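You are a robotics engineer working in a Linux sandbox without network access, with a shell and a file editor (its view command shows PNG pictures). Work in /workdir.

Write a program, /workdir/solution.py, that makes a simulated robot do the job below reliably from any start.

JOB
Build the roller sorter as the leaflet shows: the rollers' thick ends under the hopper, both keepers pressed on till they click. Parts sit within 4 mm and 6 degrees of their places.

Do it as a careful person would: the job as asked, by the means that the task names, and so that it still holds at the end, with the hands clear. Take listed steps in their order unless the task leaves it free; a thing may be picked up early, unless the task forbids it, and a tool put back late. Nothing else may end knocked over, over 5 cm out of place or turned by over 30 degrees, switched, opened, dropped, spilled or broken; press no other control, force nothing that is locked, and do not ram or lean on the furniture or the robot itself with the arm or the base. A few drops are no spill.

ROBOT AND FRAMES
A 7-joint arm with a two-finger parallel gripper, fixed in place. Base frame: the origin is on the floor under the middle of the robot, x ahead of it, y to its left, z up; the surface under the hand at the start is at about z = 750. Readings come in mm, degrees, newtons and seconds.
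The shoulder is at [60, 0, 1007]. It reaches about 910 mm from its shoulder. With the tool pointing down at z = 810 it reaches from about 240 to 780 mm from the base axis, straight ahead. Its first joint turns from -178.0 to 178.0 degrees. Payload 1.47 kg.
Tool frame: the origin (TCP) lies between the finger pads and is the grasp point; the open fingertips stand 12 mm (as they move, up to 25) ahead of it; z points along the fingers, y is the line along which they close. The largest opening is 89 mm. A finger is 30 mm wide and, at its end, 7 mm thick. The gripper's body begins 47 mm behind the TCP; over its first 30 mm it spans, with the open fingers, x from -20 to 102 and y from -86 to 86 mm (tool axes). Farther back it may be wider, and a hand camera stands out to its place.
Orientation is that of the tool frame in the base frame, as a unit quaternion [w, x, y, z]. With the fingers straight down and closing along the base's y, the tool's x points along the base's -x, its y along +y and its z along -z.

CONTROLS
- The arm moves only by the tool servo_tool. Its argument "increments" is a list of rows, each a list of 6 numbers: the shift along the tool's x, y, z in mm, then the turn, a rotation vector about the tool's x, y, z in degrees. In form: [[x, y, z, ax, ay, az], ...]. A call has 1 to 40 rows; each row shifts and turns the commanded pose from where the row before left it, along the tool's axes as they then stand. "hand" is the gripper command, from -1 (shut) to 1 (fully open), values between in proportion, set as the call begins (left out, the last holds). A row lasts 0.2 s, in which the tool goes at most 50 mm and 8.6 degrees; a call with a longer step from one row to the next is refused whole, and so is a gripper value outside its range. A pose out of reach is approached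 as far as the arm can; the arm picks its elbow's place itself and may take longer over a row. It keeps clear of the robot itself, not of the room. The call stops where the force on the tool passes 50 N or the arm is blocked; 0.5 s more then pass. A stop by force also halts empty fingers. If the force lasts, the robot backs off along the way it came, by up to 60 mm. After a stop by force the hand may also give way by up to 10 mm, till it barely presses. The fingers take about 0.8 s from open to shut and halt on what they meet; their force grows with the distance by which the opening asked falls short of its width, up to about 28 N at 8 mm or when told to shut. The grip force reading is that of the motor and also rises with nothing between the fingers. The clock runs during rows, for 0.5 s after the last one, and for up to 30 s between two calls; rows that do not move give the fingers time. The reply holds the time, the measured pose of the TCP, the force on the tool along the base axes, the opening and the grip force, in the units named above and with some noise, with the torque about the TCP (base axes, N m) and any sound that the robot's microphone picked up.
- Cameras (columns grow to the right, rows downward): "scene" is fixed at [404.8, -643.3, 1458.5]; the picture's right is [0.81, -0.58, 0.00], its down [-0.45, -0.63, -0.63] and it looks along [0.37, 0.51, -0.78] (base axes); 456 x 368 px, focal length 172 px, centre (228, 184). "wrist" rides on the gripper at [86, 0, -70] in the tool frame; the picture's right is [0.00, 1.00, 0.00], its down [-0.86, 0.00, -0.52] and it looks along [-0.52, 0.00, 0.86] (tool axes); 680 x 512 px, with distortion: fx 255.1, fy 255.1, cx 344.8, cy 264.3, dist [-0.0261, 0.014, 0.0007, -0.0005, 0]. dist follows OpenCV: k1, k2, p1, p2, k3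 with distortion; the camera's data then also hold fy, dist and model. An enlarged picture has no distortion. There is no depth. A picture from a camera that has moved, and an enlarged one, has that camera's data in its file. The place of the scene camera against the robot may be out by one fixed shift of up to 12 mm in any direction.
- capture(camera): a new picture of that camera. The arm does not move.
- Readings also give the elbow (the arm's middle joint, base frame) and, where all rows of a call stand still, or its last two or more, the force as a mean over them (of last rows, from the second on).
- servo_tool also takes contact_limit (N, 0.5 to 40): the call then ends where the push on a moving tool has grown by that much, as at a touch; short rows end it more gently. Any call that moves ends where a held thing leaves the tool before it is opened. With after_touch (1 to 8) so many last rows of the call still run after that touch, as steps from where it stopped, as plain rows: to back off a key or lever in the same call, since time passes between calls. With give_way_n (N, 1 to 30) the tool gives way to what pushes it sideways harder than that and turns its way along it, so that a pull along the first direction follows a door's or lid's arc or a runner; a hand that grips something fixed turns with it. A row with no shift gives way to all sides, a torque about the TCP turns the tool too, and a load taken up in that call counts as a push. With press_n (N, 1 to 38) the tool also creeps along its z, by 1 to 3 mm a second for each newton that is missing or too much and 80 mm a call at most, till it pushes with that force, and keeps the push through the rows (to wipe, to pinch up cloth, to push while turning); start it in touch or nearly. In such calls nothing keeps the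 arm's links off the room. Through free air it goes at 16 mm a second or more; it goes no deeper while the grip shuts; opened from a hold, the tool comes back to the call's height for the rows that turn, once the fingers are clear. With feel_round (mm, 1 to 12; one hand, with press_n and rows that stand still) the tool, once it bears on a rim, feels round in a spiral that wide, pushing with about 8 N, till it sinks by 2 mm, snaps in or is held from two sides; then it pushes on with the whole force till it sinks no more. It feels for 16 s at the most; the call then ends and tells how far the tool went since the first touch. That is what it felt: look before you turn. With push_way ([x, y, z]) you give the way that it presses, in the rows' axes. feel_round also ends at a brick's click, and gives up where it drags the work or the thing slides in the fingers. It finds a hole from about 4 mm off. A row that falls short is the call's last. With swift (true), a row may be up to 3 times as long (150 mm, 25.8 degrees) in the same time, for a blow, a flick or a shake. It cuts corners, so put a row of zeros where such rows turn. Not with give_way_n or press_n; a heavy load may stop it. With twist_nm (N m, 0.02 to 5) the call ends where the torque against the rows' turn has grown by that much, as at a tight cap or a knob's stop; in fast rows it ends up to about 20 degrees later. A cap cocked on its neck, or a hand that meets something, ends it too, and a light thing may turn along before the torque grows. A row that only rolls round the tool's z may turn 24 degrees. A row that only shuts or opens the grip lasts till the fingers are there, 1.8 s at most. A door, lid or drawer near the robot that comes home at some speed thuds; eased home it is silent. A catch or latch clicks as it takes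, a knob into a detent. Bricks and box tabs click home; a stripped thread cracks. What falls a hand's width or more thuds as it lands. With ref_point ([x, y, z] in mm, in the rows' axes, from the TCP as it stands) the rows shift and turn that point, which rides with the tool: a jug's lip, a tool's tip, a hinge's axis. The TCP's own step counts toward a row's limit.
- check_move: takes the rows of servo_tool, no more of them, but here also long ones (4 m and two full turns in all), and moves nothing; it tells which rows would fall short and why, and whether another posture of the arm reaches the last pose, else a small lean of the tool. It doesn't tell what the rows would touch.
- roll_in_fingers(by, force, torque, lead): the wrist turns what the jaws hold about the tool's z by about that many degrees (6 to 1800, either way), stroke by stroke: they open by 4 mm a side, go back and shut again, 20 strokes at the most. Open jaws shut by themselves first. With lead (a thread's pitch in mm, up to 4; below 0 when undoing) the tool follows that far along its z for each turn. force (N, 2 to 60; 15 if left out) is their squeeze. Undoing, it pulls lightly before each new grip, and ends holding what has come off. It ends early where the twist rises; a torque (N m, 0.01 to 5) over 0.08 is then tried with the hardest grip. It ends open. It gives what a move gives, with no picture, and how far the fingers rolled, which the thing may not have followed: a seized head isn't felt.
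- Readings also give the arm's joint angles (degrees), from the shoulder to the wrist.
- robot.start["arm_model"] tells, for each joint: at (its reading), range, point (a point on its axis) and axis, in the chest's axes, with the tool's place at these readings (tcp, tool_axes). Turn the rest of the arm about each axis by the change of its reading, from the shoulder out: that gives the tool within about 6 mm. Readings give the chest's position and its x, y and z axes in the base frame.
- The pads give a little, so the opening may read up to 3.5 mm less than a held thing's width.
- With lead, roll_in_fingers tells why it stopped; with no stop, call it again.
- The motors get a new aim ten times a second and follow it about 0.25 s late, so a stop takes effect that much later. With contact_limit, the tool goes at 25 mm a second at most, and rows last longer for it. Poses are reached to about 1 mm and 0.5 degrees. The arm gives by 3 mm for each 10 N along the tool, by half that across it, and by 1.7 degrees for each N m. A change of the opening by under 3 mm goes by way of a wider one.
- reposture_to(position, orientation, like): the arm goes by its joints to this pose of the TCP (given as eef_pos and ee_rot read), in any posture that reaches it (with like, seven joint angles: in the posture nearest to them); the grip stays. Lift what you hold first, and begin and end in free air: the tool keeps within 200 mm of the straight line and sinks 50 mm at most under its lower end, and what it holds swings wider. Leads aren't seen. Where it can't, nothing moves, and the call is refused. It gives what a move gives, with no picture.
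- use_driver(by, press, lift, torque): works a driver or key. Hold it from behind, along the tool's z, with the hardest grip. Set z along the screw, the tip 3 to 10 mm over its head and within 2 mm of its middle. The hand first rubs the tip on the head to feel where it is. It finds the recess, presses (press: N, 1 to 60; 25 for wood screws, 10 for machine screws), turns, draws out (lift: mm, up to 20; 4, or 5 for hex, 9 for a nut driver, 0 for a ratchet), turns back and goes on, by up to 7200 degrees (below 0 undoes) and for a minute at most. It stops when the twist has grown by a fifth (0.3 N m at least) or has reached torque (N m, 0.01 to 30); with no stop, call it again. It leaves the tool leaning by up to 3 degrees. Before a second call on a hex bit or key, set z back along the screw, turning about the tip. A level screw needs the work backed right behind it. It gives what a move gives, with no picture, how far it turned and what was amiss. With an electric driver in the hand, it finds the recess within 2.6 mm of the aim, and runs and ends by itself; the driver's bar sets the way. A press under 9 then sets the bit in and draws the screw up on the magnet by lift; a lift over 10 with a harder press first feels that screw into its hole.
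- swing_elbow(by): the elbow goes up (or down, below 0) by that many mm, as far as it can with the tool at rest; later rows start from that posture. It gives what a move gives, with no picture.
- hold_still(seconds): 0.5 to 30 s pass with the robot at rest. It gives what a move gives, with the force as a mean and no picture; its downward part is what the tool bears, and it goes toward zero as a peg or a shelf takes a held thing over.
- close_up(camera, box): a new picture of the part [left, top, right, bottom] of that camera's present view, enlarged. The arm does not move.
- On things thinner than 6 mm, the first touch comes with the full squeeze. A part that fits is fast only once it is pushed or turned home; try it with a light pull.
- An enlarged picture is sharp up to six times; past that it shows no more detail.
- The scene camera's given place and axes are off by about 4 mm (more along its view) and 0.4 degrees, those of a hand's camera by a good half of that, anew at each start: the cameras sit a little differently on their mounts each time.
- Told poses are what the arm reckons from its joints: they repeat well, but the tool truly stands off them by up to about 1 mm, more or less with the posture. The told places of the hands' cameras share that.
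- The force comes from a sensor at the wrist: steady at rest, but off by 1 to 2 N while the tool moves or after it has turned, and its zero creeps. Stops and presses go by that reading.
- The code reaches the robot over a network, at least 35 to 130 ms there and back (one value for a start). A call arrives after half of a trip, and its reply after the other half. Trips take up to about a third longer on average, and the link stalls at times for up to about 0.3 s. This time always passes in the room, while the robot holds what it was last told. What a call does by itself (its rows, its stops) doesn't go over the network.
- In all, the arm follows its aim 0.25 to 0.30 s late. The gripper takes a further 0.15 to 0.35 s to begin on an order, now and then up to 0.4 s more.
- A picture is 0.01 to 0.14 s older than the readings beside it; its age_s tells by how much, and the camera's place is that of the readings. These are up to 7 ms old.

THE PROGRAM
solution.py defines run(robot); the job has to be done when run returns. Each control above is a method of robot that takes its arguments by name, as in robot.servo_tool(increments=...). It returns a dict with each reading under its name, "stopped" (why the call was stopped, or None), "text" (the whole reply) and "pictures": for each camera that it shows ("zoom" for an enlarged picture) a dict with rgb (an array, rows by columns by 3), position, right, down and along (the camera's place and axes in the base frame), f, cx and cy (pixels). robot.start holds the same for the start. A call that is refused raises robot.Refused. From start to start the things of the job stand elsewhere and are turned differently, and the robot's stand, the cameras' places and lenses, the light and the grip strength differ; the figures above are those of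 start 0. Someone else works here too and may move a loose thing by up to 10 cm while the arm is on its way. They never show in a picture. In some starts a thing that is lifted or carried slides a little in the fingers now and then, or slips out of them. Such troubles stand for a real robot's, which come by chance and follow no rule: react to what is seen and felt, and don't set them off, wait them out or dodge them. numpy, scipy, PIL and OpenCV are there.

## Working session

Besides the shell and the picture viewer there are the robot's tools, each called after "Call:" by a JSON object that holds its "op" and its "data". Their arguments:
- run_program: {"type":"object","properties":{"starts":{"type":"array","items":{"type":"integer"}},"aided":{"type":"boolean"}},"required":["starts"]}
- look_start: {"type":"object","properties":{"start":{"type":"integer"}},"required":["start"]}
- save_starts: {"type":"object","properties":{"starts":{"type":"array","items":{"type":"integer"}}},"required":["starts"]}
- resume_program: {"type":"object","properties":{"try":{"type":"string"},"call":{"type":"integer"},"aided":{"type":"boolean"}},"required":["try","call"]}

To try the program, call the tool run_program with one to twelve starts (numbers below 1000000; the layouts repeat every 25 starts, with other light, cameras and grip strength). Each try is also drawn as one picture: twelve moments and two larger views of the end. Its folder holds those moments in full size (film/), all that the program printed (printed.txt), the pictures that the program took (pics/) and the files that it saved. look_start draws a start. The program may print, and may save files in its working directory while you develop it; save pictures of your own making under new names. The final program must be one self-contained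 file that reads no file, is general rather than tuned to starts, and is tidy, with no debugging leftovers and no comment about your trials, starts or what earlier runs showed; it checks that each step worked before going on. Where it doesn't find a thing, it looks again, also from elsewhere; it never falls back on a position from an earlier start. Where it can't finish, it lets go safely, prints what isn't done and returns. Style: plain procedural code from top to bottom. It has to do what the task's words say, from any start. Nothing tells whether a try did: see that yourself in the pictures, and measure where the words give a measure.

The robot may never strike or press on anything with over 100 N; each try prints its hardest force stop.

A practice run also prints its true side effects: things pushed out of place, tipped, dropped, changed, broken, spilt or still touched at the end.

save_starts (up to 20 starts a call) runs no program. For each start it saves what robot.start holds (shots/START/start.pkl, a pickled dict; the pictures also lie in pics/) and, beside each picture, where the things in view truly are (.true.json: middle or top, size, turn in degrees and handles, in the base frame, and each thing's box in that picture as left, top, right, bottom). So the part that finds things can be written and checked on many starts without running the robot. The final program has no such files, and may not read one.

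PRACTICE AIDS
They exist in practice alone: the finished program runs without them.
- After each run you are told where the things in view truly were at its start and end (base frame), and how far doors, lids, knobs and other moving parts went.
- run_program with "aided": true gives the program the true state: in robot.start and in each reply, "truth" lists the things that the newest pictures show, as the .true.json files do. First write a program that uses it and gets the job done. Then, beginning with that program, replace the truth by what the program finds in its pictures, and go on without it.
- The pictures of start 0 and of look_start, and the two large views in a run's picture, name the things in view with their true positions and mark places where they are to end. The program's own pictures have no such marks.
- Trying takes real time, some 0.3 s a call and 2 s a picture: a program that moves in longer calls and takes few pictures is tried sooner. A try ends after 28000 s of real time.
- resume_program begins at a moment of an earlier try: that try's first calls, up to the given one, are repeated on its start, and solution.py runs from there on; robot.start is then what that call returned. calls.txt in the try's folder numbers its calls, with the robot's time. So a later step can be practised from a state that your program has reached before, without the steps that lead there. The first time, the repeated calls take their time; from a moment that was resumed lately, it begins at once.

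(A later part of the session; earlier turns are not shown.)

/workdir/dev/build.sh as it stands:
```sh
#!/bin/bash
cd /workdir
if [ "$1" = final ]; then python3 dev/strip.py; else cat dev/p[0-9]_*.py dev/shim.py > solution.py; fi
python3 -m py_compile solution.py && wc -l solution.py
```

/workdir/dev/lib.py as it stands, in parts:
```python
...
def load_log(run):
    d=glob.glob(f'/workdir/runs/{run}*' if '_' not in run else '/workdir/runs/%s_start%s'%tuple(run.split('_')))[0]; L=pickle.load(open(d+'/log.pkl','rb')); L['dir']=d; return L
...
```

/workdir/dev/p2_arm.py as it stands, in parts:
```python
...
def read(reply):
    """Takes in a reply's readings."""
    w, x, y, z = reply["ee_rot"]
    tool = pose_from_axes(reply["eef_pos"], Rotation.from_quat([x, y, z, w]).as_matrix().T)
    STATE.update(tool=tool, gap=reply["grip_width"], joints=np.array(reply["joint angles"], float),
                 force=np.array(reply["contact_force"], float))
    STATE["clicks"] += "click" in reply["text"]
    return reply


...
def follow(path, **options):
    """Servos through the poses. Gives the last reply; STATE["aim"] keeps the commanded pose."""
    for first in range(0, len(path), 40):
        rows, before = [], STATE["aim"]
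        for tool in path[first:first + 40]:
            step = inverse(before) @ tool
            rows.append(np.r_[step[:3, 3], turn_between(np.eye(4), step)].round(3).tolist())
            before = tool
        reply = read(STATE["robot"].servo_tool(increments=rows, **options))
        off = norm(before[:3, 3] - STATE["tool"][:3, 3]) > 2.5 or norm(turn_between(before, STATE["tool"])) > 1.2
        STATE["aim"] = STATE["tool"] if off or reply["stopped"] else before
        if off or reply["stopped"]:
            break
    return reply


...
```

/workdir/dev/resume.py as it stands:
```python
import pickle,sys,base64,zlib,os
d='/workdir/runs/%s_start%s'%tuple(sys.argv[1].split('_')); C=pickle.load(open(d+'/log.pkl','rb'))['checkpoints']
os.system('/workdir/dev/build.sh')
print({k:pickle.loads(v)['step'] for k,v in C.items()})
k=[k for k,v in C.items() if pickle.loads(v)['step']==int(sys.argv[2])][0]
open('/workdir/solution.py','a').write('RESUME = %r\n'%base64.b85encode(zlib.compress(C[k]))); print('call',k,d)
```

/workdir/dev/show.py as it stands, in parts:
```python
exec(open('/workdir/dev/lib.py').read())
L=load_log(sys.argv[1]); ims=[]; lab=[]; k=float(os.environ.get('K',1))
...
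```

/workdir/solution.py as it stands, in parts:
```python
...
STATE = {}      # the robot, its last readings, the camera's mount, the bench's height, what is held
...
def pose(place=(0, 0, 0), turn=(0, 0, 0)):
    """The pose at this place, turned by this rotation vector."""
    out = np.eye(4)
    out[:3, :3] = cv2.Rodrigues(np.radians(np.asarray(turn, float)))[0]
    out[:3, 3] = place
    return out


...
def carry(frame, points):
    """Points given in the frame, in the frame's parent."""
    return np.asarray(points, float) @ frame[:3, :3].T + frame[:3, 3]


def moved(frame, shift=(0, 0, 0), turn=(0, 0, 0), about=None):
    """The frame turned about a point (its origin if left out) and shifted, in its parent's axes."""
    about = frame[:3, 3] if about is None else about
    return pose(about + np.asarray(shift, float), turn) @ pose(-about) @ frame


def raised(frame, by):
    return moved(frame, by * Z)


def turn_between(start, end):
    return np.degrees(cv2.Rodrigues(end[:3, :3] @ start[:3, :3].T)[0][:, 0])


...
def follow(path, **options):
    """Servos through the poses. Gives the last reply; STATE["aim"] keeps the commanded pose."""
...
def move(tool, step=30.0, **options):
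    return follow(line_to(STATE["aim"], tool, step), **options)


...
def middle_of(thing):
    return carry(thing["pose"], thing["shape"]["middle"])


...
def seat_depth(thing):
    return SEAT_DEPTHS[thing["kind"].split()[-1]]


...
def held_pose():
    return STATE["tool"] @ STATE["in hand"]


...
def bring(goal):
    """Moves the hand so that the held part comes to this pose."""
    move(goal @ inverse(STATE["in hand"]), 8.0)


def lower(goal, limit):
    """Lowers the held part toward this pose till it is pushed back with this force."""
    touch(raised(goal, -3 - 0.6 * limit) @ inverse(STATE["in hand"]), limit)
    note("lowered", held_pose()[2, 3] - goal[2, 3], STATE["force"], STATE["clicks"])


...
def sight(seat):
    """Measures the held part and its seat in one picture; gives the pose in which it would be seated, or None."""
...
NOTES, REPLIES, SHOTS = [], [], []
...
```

Call:
{"op": "run_program", "data": {"starts": [150,151,153], "aided": true}}

```text
start 150: the program ran to its end; ended at 671 s after 432 calls; force stops 0; side effects: none; picture: runs/009_start150/film.png
truly, at the start (base frame, mm): sorter bed middle [499.0, -9.0, 817.0], turned 132.0 degrees; red catch cup middle [719.0, -376.0, 771.0], turned -24.0 degrees; green catch cup middle [702.0, -56.0, 771.0], turned 63.0 degrees; yellow catch cup middle [419.0, -383.0, 771.0], turned -156.0 degrees; end frame middle [582.0, 230.0, 796.0], turned -69.0 degrees; bronze bearing middle [661.0, 217.0, 760.0], turned -97.0 degrees; bronze bearing middle [666.0, 285.0, 760.0], turned -47.0 degrees; end frame middle [480.0, 249.0, 796.0], turned -86.0 degrees; bronze bearing middle [343.0, 179.0, 760.0], turned 96.0 degrees; bronze bearing middle [563.0, 335.0, 760.0], turned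 -38.0 degrees; stepped roller middle [599.0, -232.0, 773.0], turned 94.0 degrees; stepped roller middle [604.0, -293.0, 773.0], turned 94.0 degrees; blue hopper middle [829.0, 271.0, 772.0], turned -51.0 degrees; orange keeper middle [363.0, 343.0, 756.0], turned -128.0 degrees; orange keeper middle [510.0, 436.0, 756.0], turned 156.0 degrees
truly, at the end (base frame, mm): sorter bed middle [499.0, -9.0, 817.0], turned 132.0 degrees; red catch cup middle [542.0, -55.0, 779.0], turned -48.0 degrees; green catch cup middle [500.0, -9.0, 779.0], turned -48.0 degrees; yellow catch cup middle [457.0, 37.0, 779.0], turned 133.0 degrees; end frame middle [574.0, -92.0, 804.0], turned -48.0 degrees; bronze bearing middle [559.0, -106.0, 830.0], turned -48.0 degrees; bronze bearing middle [439.0, 87.0, 830.0], turned -48.0 degrees; end frame middle [424.0, 73.0, 805.0], turned -48.0 degrees; bronze bearing middle [589.0, -79.0, 830.0], turned 132.0 degrees; bronze bearing middle [408.0, 60.0, 830.0], turned -48.0 degrees; stepped roller middle [488.0, -28.0, 833.0], turned -138.0 degrees; stepped roller middle [519.0, -1.0, 833.0], turned -138.0 degrees; blue hopper middle [530.0, -74.0, 875.0], turned 132.0 degrees; orange keeper middle [574.0, -92.0, 846.0], turned 132.0 degrees; orange keeper middle [424.0, 73.0, 846.0], turned 132.0 degrees; roller rest middle [608.0, -262.0, 763.0], turned 4.0 degrees
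truly, parts that move: second cardboard box left flap turns from -90 (shut) to 60 (open) degrees: 7 at the start, 7 to 7 on the way, 7 at the end
The sorter is built.
calls 432 cpu 92 50 SLID 0.98 [|72 SLID 0.82 [0.59|119 STUCK frame|125 STUCK frame|153 STUCK frame|159 STUCK frame|322 NOT SEATED keeper|332 SLID 0.98 [|345 NOT SEATED keeper|360 STUCK keeper|366 STUCK keeper|372 STUCK keeper|427 SLID 0.93 [-0.64

start 151: the program ran to its end; ended at 1313 s after 916 calls; force stops 1, the hardest at 50 N; side effects: none; picture: runs/009_start151/film.png
truly, at the start (base frame, mm): sorter bed middle [553.0, -79.0, 817.0], turned 180.0 degrees; red catch cup middle [643.0, -502.0, 771.0], turned -14.0 degrees; green catch cup middle [441.0, -340.0, 771.0], turned -54.0 degrees; yellow catch cup middle [744.0, -137.0, 771.0], turned 97.0 degrees; end frame middle [647.0, 172.0, 796.0], turned -86.0 degrees; bronze bearing middle [765.0, 327.0, 760.0], turned 150.0 degrees; bronze bearing middle [705.0, 110.0, 760.0], turned 160.0 degrees; end frame middle [612.0, 241.0, 796.0], turned -63.0 degrees; bronze bearing middle [592.0, 319.0, 760.0], turned -49.0 degrees; bronze bearing middle [556.0, 382.0, 760.0], turned 171.0 degrees; stepped roller middle [723.0, -244.0, 773.0], turned 74.0 degrees; stepped roller middle [707.0, -304.0, 773.0], turned 74.0 degrees; blue hopper middle [786.0, 98.0, 772.0], turned -15.0 degrees; orange keeper middle [768.0, -15.0, 756.0], turned 155.0 degrees; orange keeper middle [588.0, 94.0, 756.0], turned 159.0 degrees
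truly, at the end (base frame, mm): sorter bed middle [553.0, -79.0, 817.0], turned 180.0 degrees; red catch cup middle [617.0, -79.0, 779.0], turned 0.0 degrees; green catch cup middle [554.0, -78.0, 779.0], turned 0.0 degrees; yellow catch cup middle [491.0, -79.0, 779.0], turned 180.0 degrees; end frame middle [665.0, -79.0, 804.0], turned 180.0 degrees; bronze bearing middle [442.0, -58.0, 830.0], turned 0.0 degrees; bronze bearing middle [664.0, -99.0, 830.0], turned 0.0 degrees; end frame middle [441.0, -78.0, 805.0], turned 180.0 degrees; bronze bearing middle [665.0, -59.0, 830.0], turned 180.0 degrees; bronze bearing middle [441.0, -99.0, 830.0], turned 0.0 degrees; stepped roller middle [560.0, -59.0, 833.0], turned -90.0 degrees; stepped roller middle [560.0, -100.0, 833.0], turned -90.0 degrees; blue hopper middle [786.0, 98.0, 772.0], turned -15.0 degrees; orange keeper middle [665.0, -79.0, 846.0], turned 180.0 degrees; orange keeper middle [666.0, -79.0, 858.0], turned 180.0 degrees; roller rest middle [721.0, -275.0, 763.0], turned -16.0 degrees
truly, parts that move: second cardboard box left flap turns from -90 (shut) to 60 (open) degrees: 7 at the start, 7 to 7 on the way, 7 at the end; second cardboard box back flap turns from -90 (shut) to 60 (open) degrees: 4.2 at the start, 4.2 to 4.2 on the way, 4.2 at the end
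Not done: keeper, keeper, hopper
calls 916 cpu 244 48 REFUSED reposture_to it|145 STUCK frame|151 STUCK frame|157 STUCK frame|163 STUCK frame|213 STUCK bearing|244 LOST bearing|282 ASIDE roller|302 ASIDE roller|324 ASIDE roller|346 ASIDE roller|366 ASIDE roller|370 SLID 0.71 [|440 NOT SEATED keeper|446 MISSED keeper|449 LOST keeper|529 ASIDE keeper|531 SLID 0.67 [-14.31|547 ASIDE keeper|551 SLID 0.70 [-20.48|557 LOST keeper|566 STOPPED servo_tool stopped|567 MISSED keeper|570 LOST keeper|601 SLID 0.58 [-12.14|601 ASIDE keeper|601 SLIPPED 84.00 [664.9|604 LOST keeper

start 153: the program ran to its end; ended at 737 s after 490 calls; force stops 0; side effects: none; picture: runs/009_start153/film.png
truly, at the start (base frame, mm): sorter bed middle [563.0, 2.0, 817.0], turned -86.0 degrees; red catch cup middle [726.0, -421.0, 771.0], turned -115.0 degrees; green catch cup middle [378.0, -388.0, 771.0], turned 8.0 degrees; yellow catch cup middle [620.0, -368.0, 771.0], turned 108.0 degrees; end frame middle [534.0, 232.0, 796.0], turned -88.0 degrees; bronze bearing middle [463.0, 418.0, 760.0], turned -163.0 degrees; bronze bearing middle [385.0, 261.0, 760.0], turned 54.0 degrees; end frame middle [402.0, 152.0, 796.0], turned -70.0 degrees; bronze bearing middle [777.0, 387.0, 760.0], turned 178.0 degrees; bronze bearing middle [678.0, 256.0, 760.0], turned -111.0 degrees; stepped roller middle [591.0, -210.0, 773.0], turned 100.0 degrees; stepped roller middle [601.0, -271.0, 773.0], turned 100.0 degrees; blue hopper middle [741.0, 148.0, 772.0], turned -69.0 degrees; orange keeper middle [422.0, 338.0, 756.0], turned -112.0 degrees; orange keeper middle [755.0, 273.0, 756.0], turned 121.0 degrees; roller rest middle [602.0, -239.0, 763.0], turned 10.0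 degrees
truly, at the end (base frame, mm): sorter bed middle [563.0, 2.0, 817.0], turned -86.0 degrees; red catch cup middle [559.0, 66.0, 779.0], turned -86.0 degrees; green catch cup middle [563.0, 3.0, 779.0], turned -86.0 degrees; yellow catch cup middle [567.0, -60.0, 779.0], turned 94.0 degrees; end frame middle [556.0, 115.0, 804.0], turned -86.0 degrees; bronze bearing middle [551.0, -111.0, 830.0], turned 94.0 degrees; bronze bearing middle [535.0, 113.0, 830.0], turned 94.0 degrees; end frame middle [571.0, -109.0, 805.0], turned -86.0 degrees; bronze bearing middle [591.0, -108.0, 830.0], turned 94.0 degrees; bronze bearing middle [576.0, 116.0, 830.0], turned -86.0 degrees; stepped roller middle [583.0, 11.0, 833.0], turned 4.0 degrees; stepped roller middle [543.0, 8.0, 833.0], turned 4.0 degrees; blue hopper middle [579.0, 72.0, 875.0], turned -86.0 degrees; orange keeper middle [571.0, -109.0, 846.0], turned 94.0 degrees; orange keeper middle [556.0, 115.0, 846.0], turned 94.0 degrees; leaflet middle [916.0, 16.0, 883.0], turned -90.0 degrees
The sorter is built.
calls 490 cpu 99 54 SLID 0.95 [-0.82|76 SLID 0.93 [1.49|145 STUCK frame|151 STUCK frame|157 STUCK frame|163 STUCK frame|213 STUCK bearing|219 STUCK bearing|225 STUCK bearing|245 SLID 0.98 [1.42|288 STUCK bearing|294 STUCK bearing|300 STUCK bearing|391 NOT SEATED keeper|455 STUCK hopper|461 STUCK hopper|467 STUCK hopper|473 STUCK hopper|479 STUCK hopper
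```

```bash
cd /workdir; n() { awk -v a=$2 -v b=$3 '$1>=a && $1<=b' runs/009_start$1/notes.txt | grep -v travel | sed -E 's/ +/ /g; s/\[ /[/g; s/ (bed|frame|keeper|bearing|roller|hopper|[a-z]+ cup)@[^#]*//' | cut -c1-130; }; n 150 111 135; echo ...; n 150 304 392 | grep -v -E " (seat|sorter|down|lifted) "
```

```text
113 sorter 0.86#50
114 held 0.95 [-0.36 0.17 0.01] [0.15 0.09 -0.14]#51
114 seat 0.88#52
114 off [-1.41 0.98 34.67] [0.64 -0.07 0.53]
116 held 0.98 [-0.17 0.83 -0.33] [0.19 -0.03 0.02]#53
116 seat 0.81#54
116 off [-0.42 1.24 12.29] [0.43 0.3 -0.06]
118 lowered 7.50 [0.1 -0.1 -3.4] 0
119 held 1.00 [0.04 -0.32 0.01] [0.16 -0.01 -0.08]#55
119 seat 0.81#56
119 off [-0.81 1.01 7.18] [0.29 0.08 -0.1 ]
119 STUCK
122 held 0.99 [0.11 0.13 0.09] [0.11 0.05 -0. ]#57
122 seat 0.80#58
122 off [-0.54 0.07 13.18] [0.31 -0.02 -0.06]
124 lowered 7.08 [-1.1 0.3 -3.7] 0
125 held 1.00 [-0.02 -0.3 0.07] [0.04 0.03 0.02]#59
125 seat 0.81#60
125 off [-0.74 0.85 7.26] [0.26 0.07 0.11]
125 STUCK
128 held 0.99 [-0.05 0.12 -0.26] [0.01 0.03 0.03]#61
128 seat 0.81#62
128 off [-0.98 0.65 13.24] [0.06 -0.27 0.05]
130 lowered -0.95 [-0.9 0. -2.7] 0
131 held 0.99 [-0.04 0.01 0.06] [0.03 0.05 0.01]#63
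131 seat 0.80#64
131 off [-0.34 0.8 -0.87] [0.38 -0.08 0.1 ]
134 after 0.99 [-0.54 0.89 -0.92] [0.44 -0.15 -0.04]#65
134 STEP frame (112, 0, 8)
134 plan frame 20 0.06 0.53 True [481.85 247.3 827.77]
...
309 held 0.96 [0.53 0.65 0.64] [-0.04 -0.02 0.03]#139
309 off [-0.37 -1.34 34.6 ] [-0.11 0.24 -0.81]
311 held 0.98 [-0.01 0.27 -0.01] [-0.05 -0.19 0.04]#141
311 off [-0.39 -0.97 15.08] [-0.02 0.38 -0.37]
313 lowered -1.22 [-1.1 0.9 0. ] 0
314 lowered -8.92 [-6.9 -0.9 23.2] 0
320 pressed 8.14 [-1.5 0.6 2.7] 0
322 after 0.91 [-3.03 -1.36 -3.05] [1.32 2.79 1.19]#143
322 NOT SEATED
327 shut 84.30 84 [0.9 2.3 2.6]
332 SLID 0.98 [0.03 0.46 -1.98] [0.06 1.87 -0.04]#145
332 off [0.48 0.28 38.17] [-1.23 -1.28 -0.22]
334 held 0.79 [0.09 -0.45 0.07] [0.04 0.01 -0.02]#147
334 off [-0.43 0.63 14.5 ] [-0.23 -0.3 -0.25]
336 lowered 6.60 [-2.2 1.4 1.5] 0
337 lowered -9.30 [-7.7 -0.7 23.3] 0
343 pressed 8.92 [-2.2 0.7 3.6] 0
345 after 0.90 [-2.28 -1.22 -2.06] [1.55 1.71 0.38]#149
345 NOT SEATED
350 shut 84.00 84 [1.2 2.4 2.1]
355 held 0.75 [-0.47 0.16 -0.49] [0.06 0.1 -0.06]#151
355 off [-0.83 0.5 36.18] [0.07 -0.06 -0.28]
357 held 0.74 [-0.03 -0.23 -0.09] [0.03 0.17 -0.02]#153
357 off [0.03 -0.36 14.7 ] [0.01 -0.16 -0.4 ]
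359 lowered 8.50 [-0.5 0.2 0.4] 0
360 held 0.66 [0.27 0.23 0.08] [-0.01 -0.03 0. ]#155
360 off [0.08 0.08 8.43] [0.11 -0.37 0.19]
360 STUCK
363 held 0.79 [0.03 -0.05 -0.12] [-0.02 -0.06 0.02]#157
363 off [0.63 0.11 15.35] [0.08 -0.45 0.2 ]
365 lowered 8.25 [0.4 0.3 0.1] 0
366 held 0.92 [-0.03 0.07 -0.22] [-0.01 -0.16 0.01]#159
366 off [0.36 0.31 8.55] [-0.1 -0.15 0.1 ]
366 STUCK
369 held 0.82 [0.03 -0.1 -0.17] [0.02 -0.14 -0.02]#161
369 off [-0.46 -0.18 14.99] [0.03 0.01 0.24]
371 lowered 8.49 [0. 0.1 0.8] 0
372 held 0.83 [0.1 -0.06 -0.04] [-0.01 -0.25 0.01]#163
372 off [1.05 -0.16 8.47] [0.22 -0.12 0.06]
372 STUCK
375 held 0.89 [0.03 0.1 -0.14] [0.01 -0.21 -0.01]#165
375 off [-0.49 0.27 14.55] [0.37 -0.02 0.19]
377 lowered 5.55 [-1.5 1.5 -0.3] 0
378 lowered -9.86 [-6.4 -0.3 22. ] 0
384 pressed 9.46 [-1.8 0.2 3.1] 0
386 after 0.89 [-1.76 0.93 -1.38] [1.29 1.59 0.18]#167
386 STEP keeper (112, 0, 90)
386 plan keeper 20 0.01 0.09 True [511.87 434.32 783.64]
389 locate 0.81#168
```

```bash
cd /workdir; export OMP_NUM_THREADS=1; cat > /tmp/a.py <<'E'
exec(open('/workdir/dev/lib.py').read())
import collections,re
C=collections.Counter()
for run in ('009_150','009_151','009_153'):
    L=load_log(run)
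    for i,(n,k,r) in enumerate(L['replies']):
        for l in r.get('text','').split('\n'):
            if not re.match(r'(time|eef_pos|ee_rot|contact_force|torque|grip_width|grasp_force|joint angles|elbow|joints allow|chest|mean force|taken)',l): C[re.sub(r'[-\d.]+','N',l)[:200]]+=1
for l,c in C.most_common(): print(c,l)
L=load_log('009_150')
for c in list(range(312,321))+[336,337,343,377,378,384]:
    n,k,r=L['replies'][c-1]; print(c,n,{a:b for a,b in k.items() if a!='increments'},len(k.get('increments',[])),r['eef_pos'],r['contact_force'],r['grip_width'],r['grasp_force'],(r['stopped'] or '')[:40],[ (t['centre']) for t in r.get('truth',[]) if 'keeper' in t['name']])
E
python3 /tmp/a.py
```

```text
360 N times; it has an f, cx and cy of its own
195 stops so far: N, the hardest at N N
89 stopped in row N: the force on the tool changed by as much as was asked; the commanded pose now lies on the row's line, as far along as the tool got
14 heard: snap
9 heard: pop
1 
1 stopped in row N: the force on the tool passed its limit at N N (the readings are from after the stop); the commanded pose is now the measured one
312 servo_tool {} 1 [575.0, -92.1, 879.7] [0.1, 0.0, -0.4] 84.0 28.2  [[576.0, -93.0, 862.0], [510.0, 436.0, 756.0]]
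313 servo_tool {'contact_limit': 15.0} 23 [575.4, -93.0, 863.5] [-1.1, 0.9, 0.0] 84.0 27.7 stopped in row 22: the force on the tool [[576.0, -93.0, 846.0], [510.0, 436.0, 756.0]]
314 servo_tool {'contact_limit': 35.0} 19 [578.3, -95.9, 855.8] [-6.9, -0.9, 23.2] 84.0 28.2  [[578.0, -95.0, 847.0], [510.0, 436.0, 756.0]]
315 servo_tool {'hand': 1.0} 2 [577.7, -95.4, 856.1] [-0.1, 0.0, 0.0] 88.7 0.0  [[574.0, -92.0, 846.0], [510.0, 436.0, 756.0]]
316 servo_tool {} 5 [575.5, -93.3, 891.0] [0.0, -0.1, 0.0] 88.7 0.0  [[574.0, -92.0, 846.0], [510.0, 436.0, 756.0]]
317 servo_tool {'hand': -1.0} 2 [575.5, -93.3, 890.8] [0.1, 0.0, -0.1] 0.0 20.7  [[574.0, -92.0, 846.0], [510.0, 436.0, 756.0]]
318 servo_tool {} 1 [577.2, -96.8, 889.6] [-0.3, 0.0, 0.1] 0.0 20.7  [[574.0, -92.0, 846.0], [510.0, 436.0, 756.0]]
319 servo_tool {} 2 [577.7, -96.5, 877.9] [-2.7, 0.2, 6.6] 0.0 22.1  [[574.0, -92.0, 846.0], [510.0, 436.0, 756.0]]
320 servo_tool {'contact_limit': 40.0} 32 [581.4, -99.9, 878.0] [-1.5, 0.6, 2.7] 0.0 20.7 stopped in row 21: the force on the tool [[575.0, -92.0, 846.0], [510.0, 436.0, 756.0]]
336 servo_tool {'contact_limit': 15.0} 23 [574.0, -91.7, 871.1] [-2.2, 1.4, 1.5] 84.3 27.5 stopped in row 15: the force on the tool [[575.0, -93.0, 855.0], [510.0, 436.0, 756.0]]
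337 servo_tool {'contact_limit': 35.0} 26 [576.6, -94.9, 855.2] [-7.7, -0.7, 23.3] 84.0 27.6  [[577.0, -95.0, 847.0], [510.0, 436.0, 756.0]]
343 servo_tool {'contact_limit': 40.0} 33 [580.0, -99.5, 877.9] [-2.2, 0.7, 3.6] 0.0 23.0 stopped in row 22: the force on the tool [[575.0, -93.0, 846.0], [510.0, 436.0, 756.0]]
377 servo_tool {'contact_limit': 15.0} 23 [573.8, -91.2, 870.7] [-1.5, 1.5, -0.3] 84.0 27.7 stopped in row 16: the force on the tool [[575.0, -93.0, 854.0], [510.0, 436.0, 756.0]]
378 servo_tool {'contact_limit': 35.0} 25 [576.0, -94.0, 855.3] [-6.4, -0.3, 22.0] 84.0 28.0  [[576.0, -94.0, 846.0], [510.0, 436.0, 756.0]]
384 servo_tool {'contact_limit': 40.0} 33 [579.3, -97.4, 878.0] [-1.8, 0.2, 3.1] 0.0 21.2 stopped in row 20: the force on the tool [[574.0, -92.0, 846.0], [510.0, 436.0, 756.0]]
```

```bash
cd /workdir; export OMP_NUM_THREADS=1; cat > /tmp/a.py <<'E'
exec(open('/workdir/dev/lib.py').read())
for run in ('009_150','009_151','009_153'):
    L=load_log(run); print(run)
    for i,(n,k,r) in enumerate(L['replies']):
        if 'heard' in r: print(i+1,r['heard'],k.get('contact_limit'),r['eef_pos'],r['contact_force'],r['grip_width'],[ (t['centre']) for t in r.get('truth',[]) if 'keeper' in t['name']])
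E
python3 /tmp/a.py;  n() { awk -v a=$2 -v b=$3 '$1>=a && $1<=b' runs/009_start$1/notes.txt | grep -v travel | sed -E 's/ +/ /g; s/\[ /[/g; s/ (bed|frame|keeper|bearing|roller|hopper|[a-z]+ cup)@[^#]*//' | cut -c1-130; }; n 153 375 490 | grep -v -E " (seat|sorter|down|lifted|held) "
```

```text
009_150
313 snap 15.0 [575.4, -93.0, 863.5] [-1.1, 0.9, 0.0] 84.0 [[576.0, -93.0, 846.0], [510.0, 436.0, 756.0]]
315 pop None [577.7, -95.4, 856.1] [-0.1, 0.0, 0.0] 88.7 [[574.0, -92.0, 846.0], [510.0, 436.0, 756.0]]
319 snap None [577.7, -96.5, 877.9] [-2.7, 0.2, 6.6] 0.0 [[574.0, -92.0, 846.0], [510.0, 436.0, 756.0]]
328 pop None [573.3, -91.5, 891.3] [-0.1, -0.3, -0.4] 84.3 [[574.0, -93.0, 875.0], [510.0, 436.0, 756.0]]
337 snap 35.0 [576.6, -94.9, 855.2] [-7.7, -0.7, 23.3] 84.0 [[577.0, -95.0, 847.0], [510.0, 436.0, 756.0]]
338 pop None [576.1, -94.1, 855.4] [-0.1, -0.1, -0.3] 88.7 [[574.0, -92.0, 846.0], [510.0, 436.0, 756.0]]
342 snap None [577.5, -96.9, 877.8] [-2.6, 0.0, 7.0] 0.0 [[575.0, -93.0, 846.0], [510.0, 436.0, 756.0]]
350 pop None [573.2, -91.6, 863.3] [1.2, 2.4, 2.1] 84.0 [[574.0, -93.0, 846.0], [510.0, 436.0, 756.0]]
378 snap 35.0 [576.0, -94.0, 855.3] [-6.4, -0.3, 22.0] 84.0 [[576.0, -94.0, 846.0], [510.0, 436.0, 756.0]]
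379 pop None [575.3, -93.7, 855.1] [-0.1, 0.1, 0.1] 88.7 [[574.0, -93.0, 846.0], [510.0, 436.0, 756.0]]
383 snap None [576.4, -94.9, 877.9] [-2.3, 0.6, 7.1] 0.0 [[574.0, -93.0, 846.0], [510.0, 436.0, 756.0]]
401 snap 15.0 [422.0, 72.2, 873.7] [-0.3, -0.1, 0.0] 20.1 [[574.0, -92.0, 846.0], [423.0, 73.0, 846.0]]
009_151
431 snap 15.0 [667.6, -79.7, 862.9] [-0.2, 0.1, 0.3] 84.0 [[667.0, -80.0, 846.0], [588.0, 94.0, 756.0]]
009_153
382 snap 15.0 [556.0, 113.3, 862.8] [0.3, 0.9, 1.0] 84.0 [[422.0, 338.0, 756.0], [555.0, 114.0, 846.0]]
384 pop None [556.4, 112.4, 854.2] [0.3, 0.3, -0.6] 88.8 [[422.0, 338.0, 756.0], [556.0, 114.0, 847.0]]
388 snap None [556.2, 112.9, 876.7] [-2.9, -0.4, 7.7] 0.0 [[422.0, 338.0, 756.0], [556.0, 114.0, 846.0]]
397 pop None [556.9, 112.0, 891.6] [0.2, -0.1, -0.6] 84.0 [[422.0, 338.0, 756.0], [556.0, 114.0, 876.0]]
406 snap 35.0 [556.2, 113.8, 853.6] [-13.1, -3.8, 26.7] 84.0 [[422.0, 338.0, 756.0], [556.0, 115.0, 846.0]]
407 pop None [556.3, 114.5, 854.9] [0.1, 0.1, -0.1] 88.8 [[422.0, 338.0, 756.0], [556.0, 115.0, 847.0]]
411 snap None [557.2, 113.9, 876.7] [-0.9, -0.5, 6.4] 0.0 [[422.0, 338.0, 756.0], [556.0, 115.0, 846.0]]
430 snap 15.0 [570.7, -109.4, 862.5] [-0.4, -0.1, 0.4] 84.0 [[570.0, -109.0, 846.0], [556.0, 115.0, 846.0]]
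432 pop None [571.0, -110.9, 854.0] [0.1, 0.5, -0.1] 88.8 [[571.0, -109.0, 846.0], [556.0, 115.0, 846.0]]
436 snap None [570.7, -111.1, 876.8] [-2.1, 0.8, 6.2] 0.0 [[571.0, -109.0, 846.0], [556.0, 115.0, 846.0]]
378 off [-1.74 0.54 36.39] [0.03 -0.15 -0.68]
380 off [-1.23 0.13 15.68] [0.08 -0.08 -0.32]
382 lowered -0.72 [0.3 0.9 1. ] 0
383 lowered -10.61 [-12.1 0.4 25.1] 0
389 pressed 9.66 [-2.7 -1. 3.6] 0
391 after 0.91 [-1.72 -1.19 -1.83] [-1.88 0.13 -0.32]#173
391 NOT SEATED
396 shut 84.00 84 [-2.7 -0.6 1. ]
401 off [-0.52 0.52 36.72] [0.18 -0.37 -0.67]
403 off [0.24 0.41 14.58] [0.47 0. -0.4 ]
405 lowered 6.68 [-0.3 -2.4 1.3] 0
406 lowered -9.92 [-13.1 -3.8 26.7] 0
412 pressed 9.42 [-2.9 -0.9 4. ] 0
414 after 0.98 [0.34 -0.25 0.28] [-1.04 -0.9 1.02]#179
414 STEP keeper (112, 0, 90)
414 plan keeper 84 0.03 0.32 True [421.24 336.79 771.49]
416 locate 0.97#180
420 shut 84.00 84 [0.4 0.1 0.3]
426 off [0.59 -0.75 34.89] [-0.15 0.08 -0.16]
428 off [-0.48 0.02 14.34] [-0.08 0.08 0.03]
430 lowered -1.06 [-0.4 -0.1 0.4] 0
431 lowered -9.66 [-13.2 2.5 25.5] 0
437 pressed 8.81 [-3.2 0.9 3.9] 0
439 after 0.90 [-1.2 -0.95 -0.98] [1.95 -1.26 -0.84]#186
439 STEP hopper (-68, 0, 103)
439 plan hopper 54 0.02 0.32 True [721.05 138.82 800.47]
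441 locate 0.94#187
445 shut 54.10 54 [-0.2 0.2 0. ]
450 off [0.87 -0.05 55.22] [-0.01 0.14 0.01]
452 off [0.55 -0.8 34.59] [0.02 0.08 0.05]
454 lowered 27.82 [-1.1 -0.4 1.3] 0
455 off [0.21 -0.29 27.99] [0.13 -0.39 -0.08]
455 STUCK
458 off [-0.1 -0.47 34.71] [0.14 -0.37 -0.03]
460 lowered 27.87 [-1.2 -0.3 1.2] 0
461 off [0.33 -0.34 28. ] [0.36 -0.33 -0.26]
461 STUCK
464 off [0.06 -0.78 34.89] [-0.24 -0.22 -0.16]
466 lowered 26.92 [-0.1 0.6 0.1] 0
467 off [1.17 -0.47 27.03] [0.12 -0.34 -0.21]
467 STUCK
470 off [-0.34 -0. 35.51] [0.09 -0.34 -0.17]
472 lowered 27.88 [-0.4 -0.5 1.1] 0
473 off [0.07 -0.24 28.02] [0.09 -0.33 -0.17]
473 STUCK
476 off [-0.49 -0.54 34.73] [0.11 -0.19 -0.13]
478 lowered 28.67 [-1.9 -0.1 0.7] 0
479 off [-0.07 0.63 28.84] [0.35 -0.37 -0.15]
479 STUCK
482 off [-0.11 -0.33 35.02] [-0.11 0.07 -0.15]
484 lowered 0.73 [0.4 -0.5 1.4] 0
485 off [0.28 -1.16 1.08] [0.15 -0.77 -0.3 ]
488 after 0.95 [0.36 -1.06 0.45] [0.23 -1.91 -0.14]#215
```

```bash
cd /workdir; cat > /tmp/exp.py <<'E'
ECHO = False
def set_in(seat):
    thing = STATE["held"]; above = seat_depth(thing) + 4; goal = sight(seat); bring(raised(goal, above)); goal = sight(seat)
    h = lambda: round(held_pose()[2, 3] - goal[2, 3], 1)
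    off = lambda: ((middle_of(dict(thing, pose=held_pose())) - carry(goal, thing['shape']['middle'])) @ goal[:3, :3]).round(1)
    for method in ('feel', 'wiggle'):
        for nudge in [(1.2, 0, 0), (0, 1.2, 0), (-1.2, -1.2, 0), (2.2, -1, 0)]:
            g = goal @ pose(nudge); bring(raised(g, above)); lower(g, 8.0); h0 = h(); t0 = REPLIES[-1][2]['time']
            if method == 'feel':
                down = -STATE['aim'][2, :3]
                r = follow([STATE['aim']] * 3, press_n=12, feel_round=3, push_way=down.round(4).tolist())
                extra = [l for l in r['text'].split('\n') if not l.startswith(('time', 'eef', 'ee_', 'contact_f', 'torque', 'grip_', 'grasp_', 'joint', 'elbow', 'chest', 'mean'))]
            else:
                a = STATE['aim']; path = []
                for k in range(1, 37):
                    rad = min(2.0, 0.1 * k); ang = k * np.pi / 4
                    path.append(moved(a, [rad * np.cos(ang), rad * np.sin(ang), -min(0.5 * k, 2.5) - 0.08 * k]))
                r = follow(path, contact_limit=15.0); extra = (r['stopped'] or '')[:18]
            print(method, nudge, h0, '->', off(), STATE['force'], round(r['time'] - t0), extra, r.get('heard'))
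            STATE['aim'] = STATE['tool']; lower(pose(held_pose()[:3, 3] * [1, 1, 0] + goal[:3, 3] * Z) @ pose(turn=turn_between(np.eye(4), goal)), 12.0)
            print('    then', off(), STATE['force'], REPLIES[-1][2].get('heard'))
            move(raised(STATE['aim'], above - h()), 3.0); STATE['aim'] = STATE['tool']
            goal = sight(seat)
    raise Exception('end')
E
python3 dev/resume.py 009_153 13; cat /tmp/exp.py >> solution.py
```

```text
1679 solution.py
{42: 0, 62: 1, 84: 2, 104: 3, 126: 4, 172: 5, 194: 6, 234: 7, 269: 8, 309: 9, 330: 10, 351: 11, 414: 12, 439: 13}
call 439 /workdir/runs/009_start153
```

Call:
{"op": "resume_program", "data": {"try": "009_start153", "call": 439}}

```text
start 153: the program ran to its end; ended at 858 s after 61 calls; force stops 0; side effects: rs hopper is still touched; picture: runs/010_start153/film.png
truly, at the start (base frame, mm): sorter bed middle [563.0, 2.0, 817.0], turned -86.0 degrees; red catch cup middle [726.0, -421.0, 771.0], turned -115.0 degrees; green catch cup middle [378.0, -388.0, 771.0], turned 8.0 degrees; yellow catch cup middle [620.0, -368.0, 771.0], turned 108.0 degrees; end frame middle [534.0, 232.0, 796.0], turned -88.0 degrees; bronze bearing middle [463.0, 418.0, 760.0], turned -163.0 degrees; bronze bearing middle [385.0, 261.0, 760.0], turned 54.0 degrees; end frame middle [402.0, 152.0, 796.0], turned -70.0 degrees; bronze bearing middle [777.0, 387.0, 760.0], turned 178.0 degrees; bronze bearing middle [678.0, 256.0, 760.0], turned -111.0 degrees; stepped roller middle [591.0, -210.0, 773.0], turned 100.0 degrees; stepped roller middle [601.0, -271.0, 773.0], turned 100.0 degrees; blue hopper middle [741.0, 148.0, 772.0], turned -69.0 degrees; orange keeper middle [422.0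, 338.0, 756.0], turned -112.0 degrees; orange keeper middle [755.0, 273.0, 756.0], turned 121.0 degrees; roller rest middle [602.0, -239.0, 763.0], turned 10.0 degrees
truly, at the end (base frame, mm): sorter bed middle [563.0, 2.0, 817.0], turned -86.0 degrees; red catch cup middle [559.0, 66.0, 779.0], turned -86.0 degrees; green catch cup middle [563.0, 3.0, 779.0], turned -86.0 degrees; yellow catch cup middle [567.0, -60.0, 779.0], turned 94.0 degrees; end frame middle [556.0, 115.0, 804.0], turned -86.0 degrees; bronze bearing middle [551.0, -110.0, 830.0], turned 94.0 degrees; bronze bearing middle [535.0, 113.0, 830.0], turned 94.0 degrees; end frame middle [571.0, -109.0, 805.0], turned -86.0 degrees; bronze bearing middle [591.0, -108.0, 830.0], turned 94.0 degrees; bronze bearing middle [576.0, 116.0, 830.0], turned -86.0 degrees; stepped roller middle [583.0, 11.0, 833.0], turned 4.0 degrees; stepped roller middle [543.0, 8.0, 833.0], turned 4.0 degrees; blue hopper middle [579.0, 71.0, 910.0], turned -86.0 degrees; orange keeper middle [571.0, -109.0, 846.0], turned 94.0 degrees; orange keeper middle [556.0, 115.0, 846.0], turned 94.0 degrees; roller rest middle [602.0, -239.0, 763.0], turned 10.0 degrees
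truly, parts that move: second cardboard box left flap turns from -90 (shut) to 60 (open) degrees: 7 at the start, 7 to 7 on the way, 7 at the end
] [-2.9 -0.1  2.1] 17 ['the tool went since the first touch: [-1.7, 0.2, -1.8]', 'stopped in row 3: it sank and bears again, or is held from two sides; the commanded pose is now the measured one'] None
    then [ 0.7 -0.6  0.6] [-1.3 -0.5  1.2] None
feel (0, 1.2, 0) 28.3 -> [ 0.5 -0.7  0.1] [ 0.6 -0.4  1.9] 4 ['the tool went since the first touch: [-2.6, -0.2, -29.1]', 'stopped in row 3: it sank and bears again, or is held from two sides; the commanded pose is now the measured one'] None
    then [ 0.4 -0.7  0.4] [ 0.7 -0.1  1.1] None
feel (-1.2, -1.2, 0) 1.1 -> [ 0.8 -1.   0.4] [-2.3 -2.4  9.8] 17 ['the tool went since the first touch: [-0.7, -1.0, -1.6]'] None
    then [ 0.5 -1.2 -0.3] [ 0.  -0.5  0.5] None
feel (2.2, -1, 0) 26.7 -> [ 0.8 -1.2 -0.2] [-0.5  0.   0.5] 4 ['the tool went since the first touch: [-1.1, 0.6, -27.5]', 'stopped in row 3: it sank and bears again, or is held from two sides; the commanded pose is now the measured one'] None
    then [ 0.8 -1.1 -0. ] [-0.6 -0.2  0.4] None
wiggle (1.2, 0, 0) 27.7 -> [ 0.4 -1.3 22.3] [ 3.4  1.1 -1.3] 8  None
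    then [ 1.  -0.9  0.9] [4.  0.7 0.6] None
wiggle (0, 1.2, 0) 28.2 -> [ 0.  -1.2 23.5] [ 0.8 -1.6 -0.7] 8  None
    then [ 0.  -1.4  1.1] [ 0.7 -0.8  2.1] None
wiggle (-1.2, -1.2, 0) 1.0 -> [ 0.1 -0.9  0.8] [ 3.3 -2.2  6. ] 8  None
    then [ 0.3 -1.   0.6] [ 0.6 -0.8  0.6] None
wiggle (2.2, -1, 0) 1.2 -> [ 1.  -0.7  0.9] [2.8 2.3 6.8] 8  None
    then [ 1.1 -0.8  0.8] [0.  1.3 0.6] None
Traceback (most recent call last):
  File "solution.py", line 1662, in run
    try: (_resume if RESUME else _run)(Recorder(robot))
         ~~~~~~~~~~~~~~~~~~~~~~~~~~~~~^^^^^^^^^^^^^^^^^
  File "solution.py", line 1679, in _resume
    finish(STEPS[c['step']:])
    ~~~~~~^^^^^^^^^^^^^^^^^^^
  File "solution.py", line 1608, in finish
    while left and build_in(*left[0]):
                   ~~~~~~~~^^^^^^^^^^
  File "solution.py", line 1673, in build_in
    return _build_in(kind, place)
  File "solution.py", line 1587, in build_in
    if is_seat and seat_part(min(seats, key=lambda seat: norm(turn_between(bed_pose() @ seat, goal)))):
                   ~~~~~~~~~^^^^^^^^^^^^^^^^^^^^^^^^^^^^^^^^^^^^^^^^^^^^^^^^^^^^^^^^^^^^^^^^^^^^^^^^^^
  File "solution.py", line 1563, in seat_part
    if not set_in(seat):
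           ~~~~~~^^^^^^
  File "solution.py", line 1704, in set_in
    raise Exception('end')
Exception: end

calls 61 cpu 6 16 STOPPED servo_tool stopped|22 STOPPED servo_tool stopped|34 STOPPED servo_tool stopped
```

```bash
cd /workdir; head -3 runs/010_start153/printed.txt | cut -c1-250; cat > /tmp/tab.py <<'E'
import sys,re,glob
for d in sys.argv[1:]:
    for f in sorted(glob.glob(f'/workdir/runs/{d}*/notes.txt')):
        print(f); L=[re.sub(r'\s+',' ',l).replace('[ ','[').replace(' ]',']').strip() for l in open(f)]; out=''
        for i,l in enumerate(L):
            w=l.split()
            if w[1]=='STEP': out+='\n'+' '.join(w[2:]).replace(', ',',')[:22]
            if w[1]=='plan': out+=' w%s l%.0f'%(w[-7],float(w[-5]))
            if w[1]=='lowered':
                o=next((x for x in L[i:i+4] if x.split()[1]=='off'),None)
                out+=' | h%.1f'%float(w[2])+(' (%.1f %.1f)'%tuple(map(float,re.findall(r'-?\d+\.\d*',o)[:2])) if o else '')
            if w[1]=='after': out+=' => %.2f (%.1f %.1f %.1f)'%tuple(map(float,re.findall(r'-?\d+\.\d*',l)[:4]))
        print(out)
E
python3 /tmp/tab.py 009 | cut -c1-260
```

```text
feel (1.2, 0, 0) 1.1 -> [ 1.  -0.7  0.4] [-2.9 -0.1  2.1] 17 ['the tool went since the first touch: [-1.7, 0.2, -1.8]', 'stopped in row 3: it sank and bears again, or is held from two sides; the commanded pose is now the measured one'] None
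    then [ 0.7 -0.6  0.6] [-1.3 -0.5  1.2] None
feel (0, 1.2, 0) 28.3 -> [ 0.5 -0.7  0.1] [ 0.6 -0.4  1.9] 4 ['the tool went since the first touch: [-2.6, -0.2, -29.1]', 'stopped in row 3: it sank and bears again, or is held from two sides; the commanded pose is now the measured one'] None
/workdir/runs/009_start150/notes.txt

red cup (-63,0,8) w52 l30 | h0.5 (-0.2 -0.6) => 0.95 (-0.1 -0.5 0.9)
green cup (0,0,8) w52 l0 | h-1.1 (0.3 -0.1) => 0.91 (0.8 0.2 -0.1)
yellow cup (63,0,8) w52 l0 | h0.2 (0.7 0.3) => 0.97 (0.9 -0.0 0.6)
frame (-112,0,8) w20 l0 | h7.5 (-0.8 1.0) | h7.1 (-0.7 0.8) | h-0.9 (-0.3 0.8) => 0.99 (-0.5 0.9 -0.9)
frame (112,0,8) w20 l1 | h7.2 (-0.4 0.7) | h7.8 (-0.4 0.5) | h-1.1 (0.3 0.8) => 0.99 (0.3 0.7 -0.9)
bearing (-112,20,70) w32 l0 | h-0.3 (-0.7 -0.1) => 1.00 (-1.1 0.2 0.3)
bearing (-112,-20,70) w32 l0 | h0.9 (-0.2 -0.9) => 0.99 (-0.5 -0.1 0.9)
bearing (112,20,70) w32 l0 | h-0.5 (-0.1 -0.1) => 1.00 (-0.3 0.4 -0.8)
bearing (112,-20,70) w32 l0 | h0.2 (0.7 -0.2) => 1.00 (0.3 0.4 -0.1)
roller (0,20,83) w29 l0 | h-1.0 (-0.9 0.1) => 0.92 (-0.8 -0.1 -1.2)
roller (0,-20,83) w29 l1 | h0.9 (-0.3 -0.8) => 0.94 (-0.3 -0.3 0.0)
keeper (-112,0,90) w84 l0 | h-1.2 | h-8.9 => 0.91 (-3.0 -1.4 -3.0) | h6.6 | h-9.3 => 0.90 (-2.3 -1.2 -2.1) | h8.5 (0.1 0.1) | h8.2 (0.4 0.3) | h8.5 (1.1 -0.2) | h5.5 | h-9.9 => 0.89 (-1.8 0.9 -1.4)
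keeper (112,0,90) w20 l0 | h1.0 | h-6.0 => 0.80 (-0.5 -0.0 0.6)
hopper (-68,0,103) w54 l30 | h-1.8 (-0.3 -1.0) => 0.95 (-0.4 -0.7 -0.1)
/workdir/runs/009_start151/notes.txt

red cup (-63,0,8) w54 l45 | h-0.9 (-0.5 -0.4) => 0.95 (-0.2 0.0 -0.8)
green cup (0,0,8) w52 l0 | h-1.0 (0.2 -0.1) => 0.94 (0.2 -0.1 -0.9)
yellow cup (63,0,8) w52 l0 | h-0.1 (-0.4 0.4) => 0.96 (-0.7 0.3 0.4)
frame (-112,0,8) w20 l0 | h-0.1 (0.0 0.1) => 0.99 (-0.1 0.3 0.1)
frame (112,0,8) w20 l0 | h7.4 (0.5 0.7) | h7.7 (0.2 0.6) | h8.2 (1.1 -1.1) | h7.5 (0.3 0.8) | h-1.2 (0.3 1.0) => 0.98 (-0.1 0.9 -1.3)
bearing (-112,20,70) w32 l0 | h0.7 (0.5 -0.3) => 0.97 (0.6 -0.1 -0.1)
bearing (-112,-20,70) w32 l0 | h19.7 (0.7 0.1) | h0.0 (0.3 -0.2) => 0.97 (0.5 0.3 0.1)
bearing (112,20,70) w32 l0 | h0.7 (0.4 -0.4) => 0.95 (-0.5 0.7 -0.3)
bearing (112,-20,70) w32 l15 w32 l30 | h0.1 (0.3 0.5) => 0.93 (-0.4 0.6 -0.5)
roller (0,20,83) w29 l0 | h-0.3 w29 l0 | h-0.1 w29 l0 | h-0.6 w29 l0 | h-0.1 w29 l0 | h2.3 w29 l0 | h-0.3 (-0.7 0.4) => 0.93 (0.2 0.4 -0.2)
roller (0,-20,83) w29 l0 | h0.1 (-0.3 -0.8) => 0.81 (-0.4 0.3 -0.6)
keeper (-112,0,90) w84 l0 | h-0.8 | h-5.5 => 0.76 (-2.8 -1.4 4.8) w84 l0 w84 l0 | h8.0 w84 l0 | h7.7 w84 l0 w84 l0 w84 l0 w84 l0
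/workdir/runs/009_start153/notes.txt

red cup (-63,0,8) w54 l30 | h-0.8 (-0.7 0.5) => 0.89 (-0.2 0.5 -0.1)
green cup (0,0,8) w52 l0 | h0.2 (0.2 0.6) => 0.93 (0.1 0.8 0.9)
yellow cup (63,0,8) w52 l0 | h0.3 (-0.5 -0.3) => 0.94 (-0.5 -0.5 1.4)
frame (-112,0,8) w20 l0 | h-0.6 (0.1 -0.1) => 1.00 (-0.3 -0.1 -0.4)
frame (112,0,8) w20 l0 | h8.6 (-2.6 -0.3) | h7.5 (-0.4 0.4) | h7.7 (0.9 -0.2) | h7.1 (-0.5 0.4) | h-1.4 (0.1 1.1) => 0.99 (0.1 0.6 -1.1)
bearing (-112,20,70) w32 l0 | h0.2 (0.6 -0.0) => 1.00 (0.5 -0.4 0.6)
bearing (-112,-20,70) w32 l0 | h16.8 (0.2 0.5) | h17.0 (0.4 0.4) | h17.7 (0.4 0.0) | h-0.9 (-0.7 0.1) => 1.00 (-0.7 0.4 -0.4)
bearing (112,20,70) w28 l30 | h-1.0 w32 l0 | h0.0 (0.5 -0.1) => 1.00 (0.9 -0.3 0.2)
bearing (112,-20,70) w32 l0 | h20.5 (1.8 -0.4) | h21.4 (1.7 -0.2) | h21.0 (2.6 -0.4) | h1.3 (0.3 0.4) => 1.00 (0.7 -1.2 -0.9)
roller (0,20,83) w29 l0 | h-0.4 (0.1 0.7) => 0.94 (0.1 0.4 -0.7)
roller (0,-20,83) w29 l0 | h-0.2 (0.2 -1.0) => 0.88 (0.5 0.3 -0.6)
keeper (-112,0,90) w20 l15 | h0.6 w84 l0 | h-0.7 | h-10.6 => 0.91 (-1.7 -1.2 -1.8) | h6.7 | h-9.9 => 0.98 (0.3 -0.2 0.3)
keeper (112,0,90) w84 l0 | h-1.1 | h-9.7 => 0.90 (-1.2 -0.9 -1.0)
hopper (-68,0,103) w54 l0 | h27.8 (0.2 -0.3) | h27.9 (0.3 -0.3) | h26.9 (1.2 -0.5) | h27.9 (0.1 -0.2) | h28.7 (-0.1 0.6) | h0.7 (0.3 -1.2) => 0.95 (0.4 -1.1 0.5)
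```

```bash
cd /workdir; cat > /tmp/n.sh <<'E'
#!/bin/bash
d=/workdir/runs/${1%_*}_start${1#*_}
awk -v a=$2 -v b=$3 '$1>=a && $1<=b' $d/notes.txt | grep -v -E " (${4:-travel}) " | sed -E 's/ +/ /g; s/\[ /[/g; s/ (bed|frame|keeper|bearing|roller|hopper|rest|[a-z]+ cup)@[^#]*/ /' | cut -c1-130
E
chmod +x /tmp/n.sh; /tmp/n.sh 009_153 205 231 "travel|STUCK|held"; /tmp/n.sh 009_153 280 306 "travel|STUCK|held"; /tmp/n.sh 009_151 238 305 "travel|seat|down|lifted"
```

```text
207 sorter 0.86 #95
208 seat 0.97 #97
208 off [0.13 1.41 44.71] [0.02 0.01 -0.27]
210 seat 0.96 #99
210 off [-0.07 0.1 23.88] [0.02 0.05 -0.32]
212 lowered 16.79 [-0.9 -0.3 -1.4] 0
213 seat 0.95 #101
213 off [0.23 0.54 16.82] [0. -0.01 0.12]
216 seat 0.94 #103
216 off [0.26 -0.07 24.69] [0.01 -0.07 0.19]
218 lowered 16.99 [-1.2 0.1 0.1] 0
219 seat 0.93 #105
219 off [0.4 0.36 16.84] [-0.24 -0.38 0.06]
222 seat 0.95 #107
222 off [0.4 0.32 24.36] [-0.03 -0.13 -0. ]
224 lowered 17.67 [-2.3 -0.3 1.4] 0
225 seat 0.94 #109
225 off [0.42 0.01 17.91] [0. -0.19 0.16]
228 seat 0.96 #111
228 off [0.24 -0.03 23.52] [0. -0.22 -0.01]
230 lowered -0.89 [-0.3 -0.1 0.4] 0
231 seat 0.95 #113
231 off [-0.67 0.11 -0.2 ] [-0.11 -0.54 0.05]
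282 sorter 0.84 #127
283 seat 0.98 #129
283 off [-0.33 -0.68 45.51] [0.1 0.28 0.4 ]
285 seat 0.98 #131
285 off [1.97 -0.43 25.25] [-0.12 -0.09 -0.09]
287 lowered 20.46 [-0.9 0.1 0.4] 0
288 seat 0.98 #133
288 off [1.78 -0.41 20.97] [-0.02 -0.05 -0.21]
291 seat 0.97 #135
291 off [1.68 -0.45 24.25] [-0.12 -0.03 -0.23]
293 lowered 21.36 [-0.6 0.4 0.6] 0
294 seat 0.98 #137
294 off [1.7 -0.21 21.32] [0.21 -0.23 -0.29]
297 seat 0.99 #139
297 off [1.6 -0.78 23.05] [0.21 -0.3 -0.22]
299 lowered 20.97 [-1. 0.1 0.6] 0
300 seat 0.98 #141
300 off [2.57 -0.42 21.08] [0.33 0.14 -0.32]
303 seat 0.98 #143
303 off [1.38 -0.37 24.33] [0.32 0.13 -0.27]
305 lowered 1.33 [0.5 0.6 1.2] 0
306 seat 0.99 #145
306 off [0.3 0.43 0.79] [0.33 -0.41 -0.09]
238 lowered 0.66 [0.3 -0.3 0.5] 0
239 held 0.98 [0.03 0.37 0.09] [0.02 0.03 -0.02] #111
239 off [0.39 -0.4 0.69] [-0.04 -0.03 -0.26]
242 after 0.95 [-0.47 0.65 -0.32] [-0.09 -0.11 0.7 ] #113
242 STEP bearing (112, -20, 70)
242 plan bearing 32 15.00 14.76 True [583.6 485.67 786.56]
244 locate 0.00 #114
244 LOST 
245 seek bearing [590.21 486.03 750.81]
247 found bearing 0.99 #115
247 plan bearing 32 30.03 29.76 True [759.63 315.72 782.23]
250 locate 0.97 #116
254 shut 32.00 32 [-0.3 0.4 0.3]
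259 sorter 0.87 #117
260 held 0.98 [-0.12 0.82 0.09] [-0.01 -0.08 -0.01] #118
260 off [-0.15 -0.03 45.22] [0.05 -0.08 -0.18]
262 held 1.00 [-0.43 -0.24 -0.29] [0.04 -0.09 -0.03] #120
262 off [0.11 0.82 24.24] [0.17 -0. -0.27]
264 lowered 0.10 [-0.6 -0.1 0.7] 0
265 held 0.98 [0.11 0.16 0.18] [0.04 0.07 -0.04] #122
265 off [0.32 0.47 0.21] [-0.04 0.22 -0.45]
268 after 0.93 [-0.37 0.6 -0.54] [-0.27 0.07 0.86] #124
268 STEP roller (0, 20, 83)
268 plan roller 29 0.02 0.20 True [714.45 -240.56 793.22]
271 locate 0.96 #125
275 shut 28.30 29 [0.5 0.3 0.2]
281 sorter 0.81 #126
282 held 0.95 [-1.25 -0.51 -0.37] [-0. 0.14 -0.07] #127
282 off [1.4 -1.03 36.63] [0.06 -0. 0.14]
282 ASIDE 
286 held 0.86 [-0. 0.7 0.42] [-0.01 -0.09 -0.04] #129
288 lowered -0.34 [0.4 0.1 -2.1] 0
290 plan roller 29 0.00 0.18 True [696.89 -300.97 794.85]
292 locate 0.97 #130
296 shut 28.90 29 [0.1 -0.6 0. ]
301 sorter 0.89 #131
302 held 0.90 [0.28 0.2 -0.05] [-0.01 0.24 -0.21] #132
302 off [0.57 -0.17 36.64] [0.46 0.28 0.17]
302 ASIDE 
```

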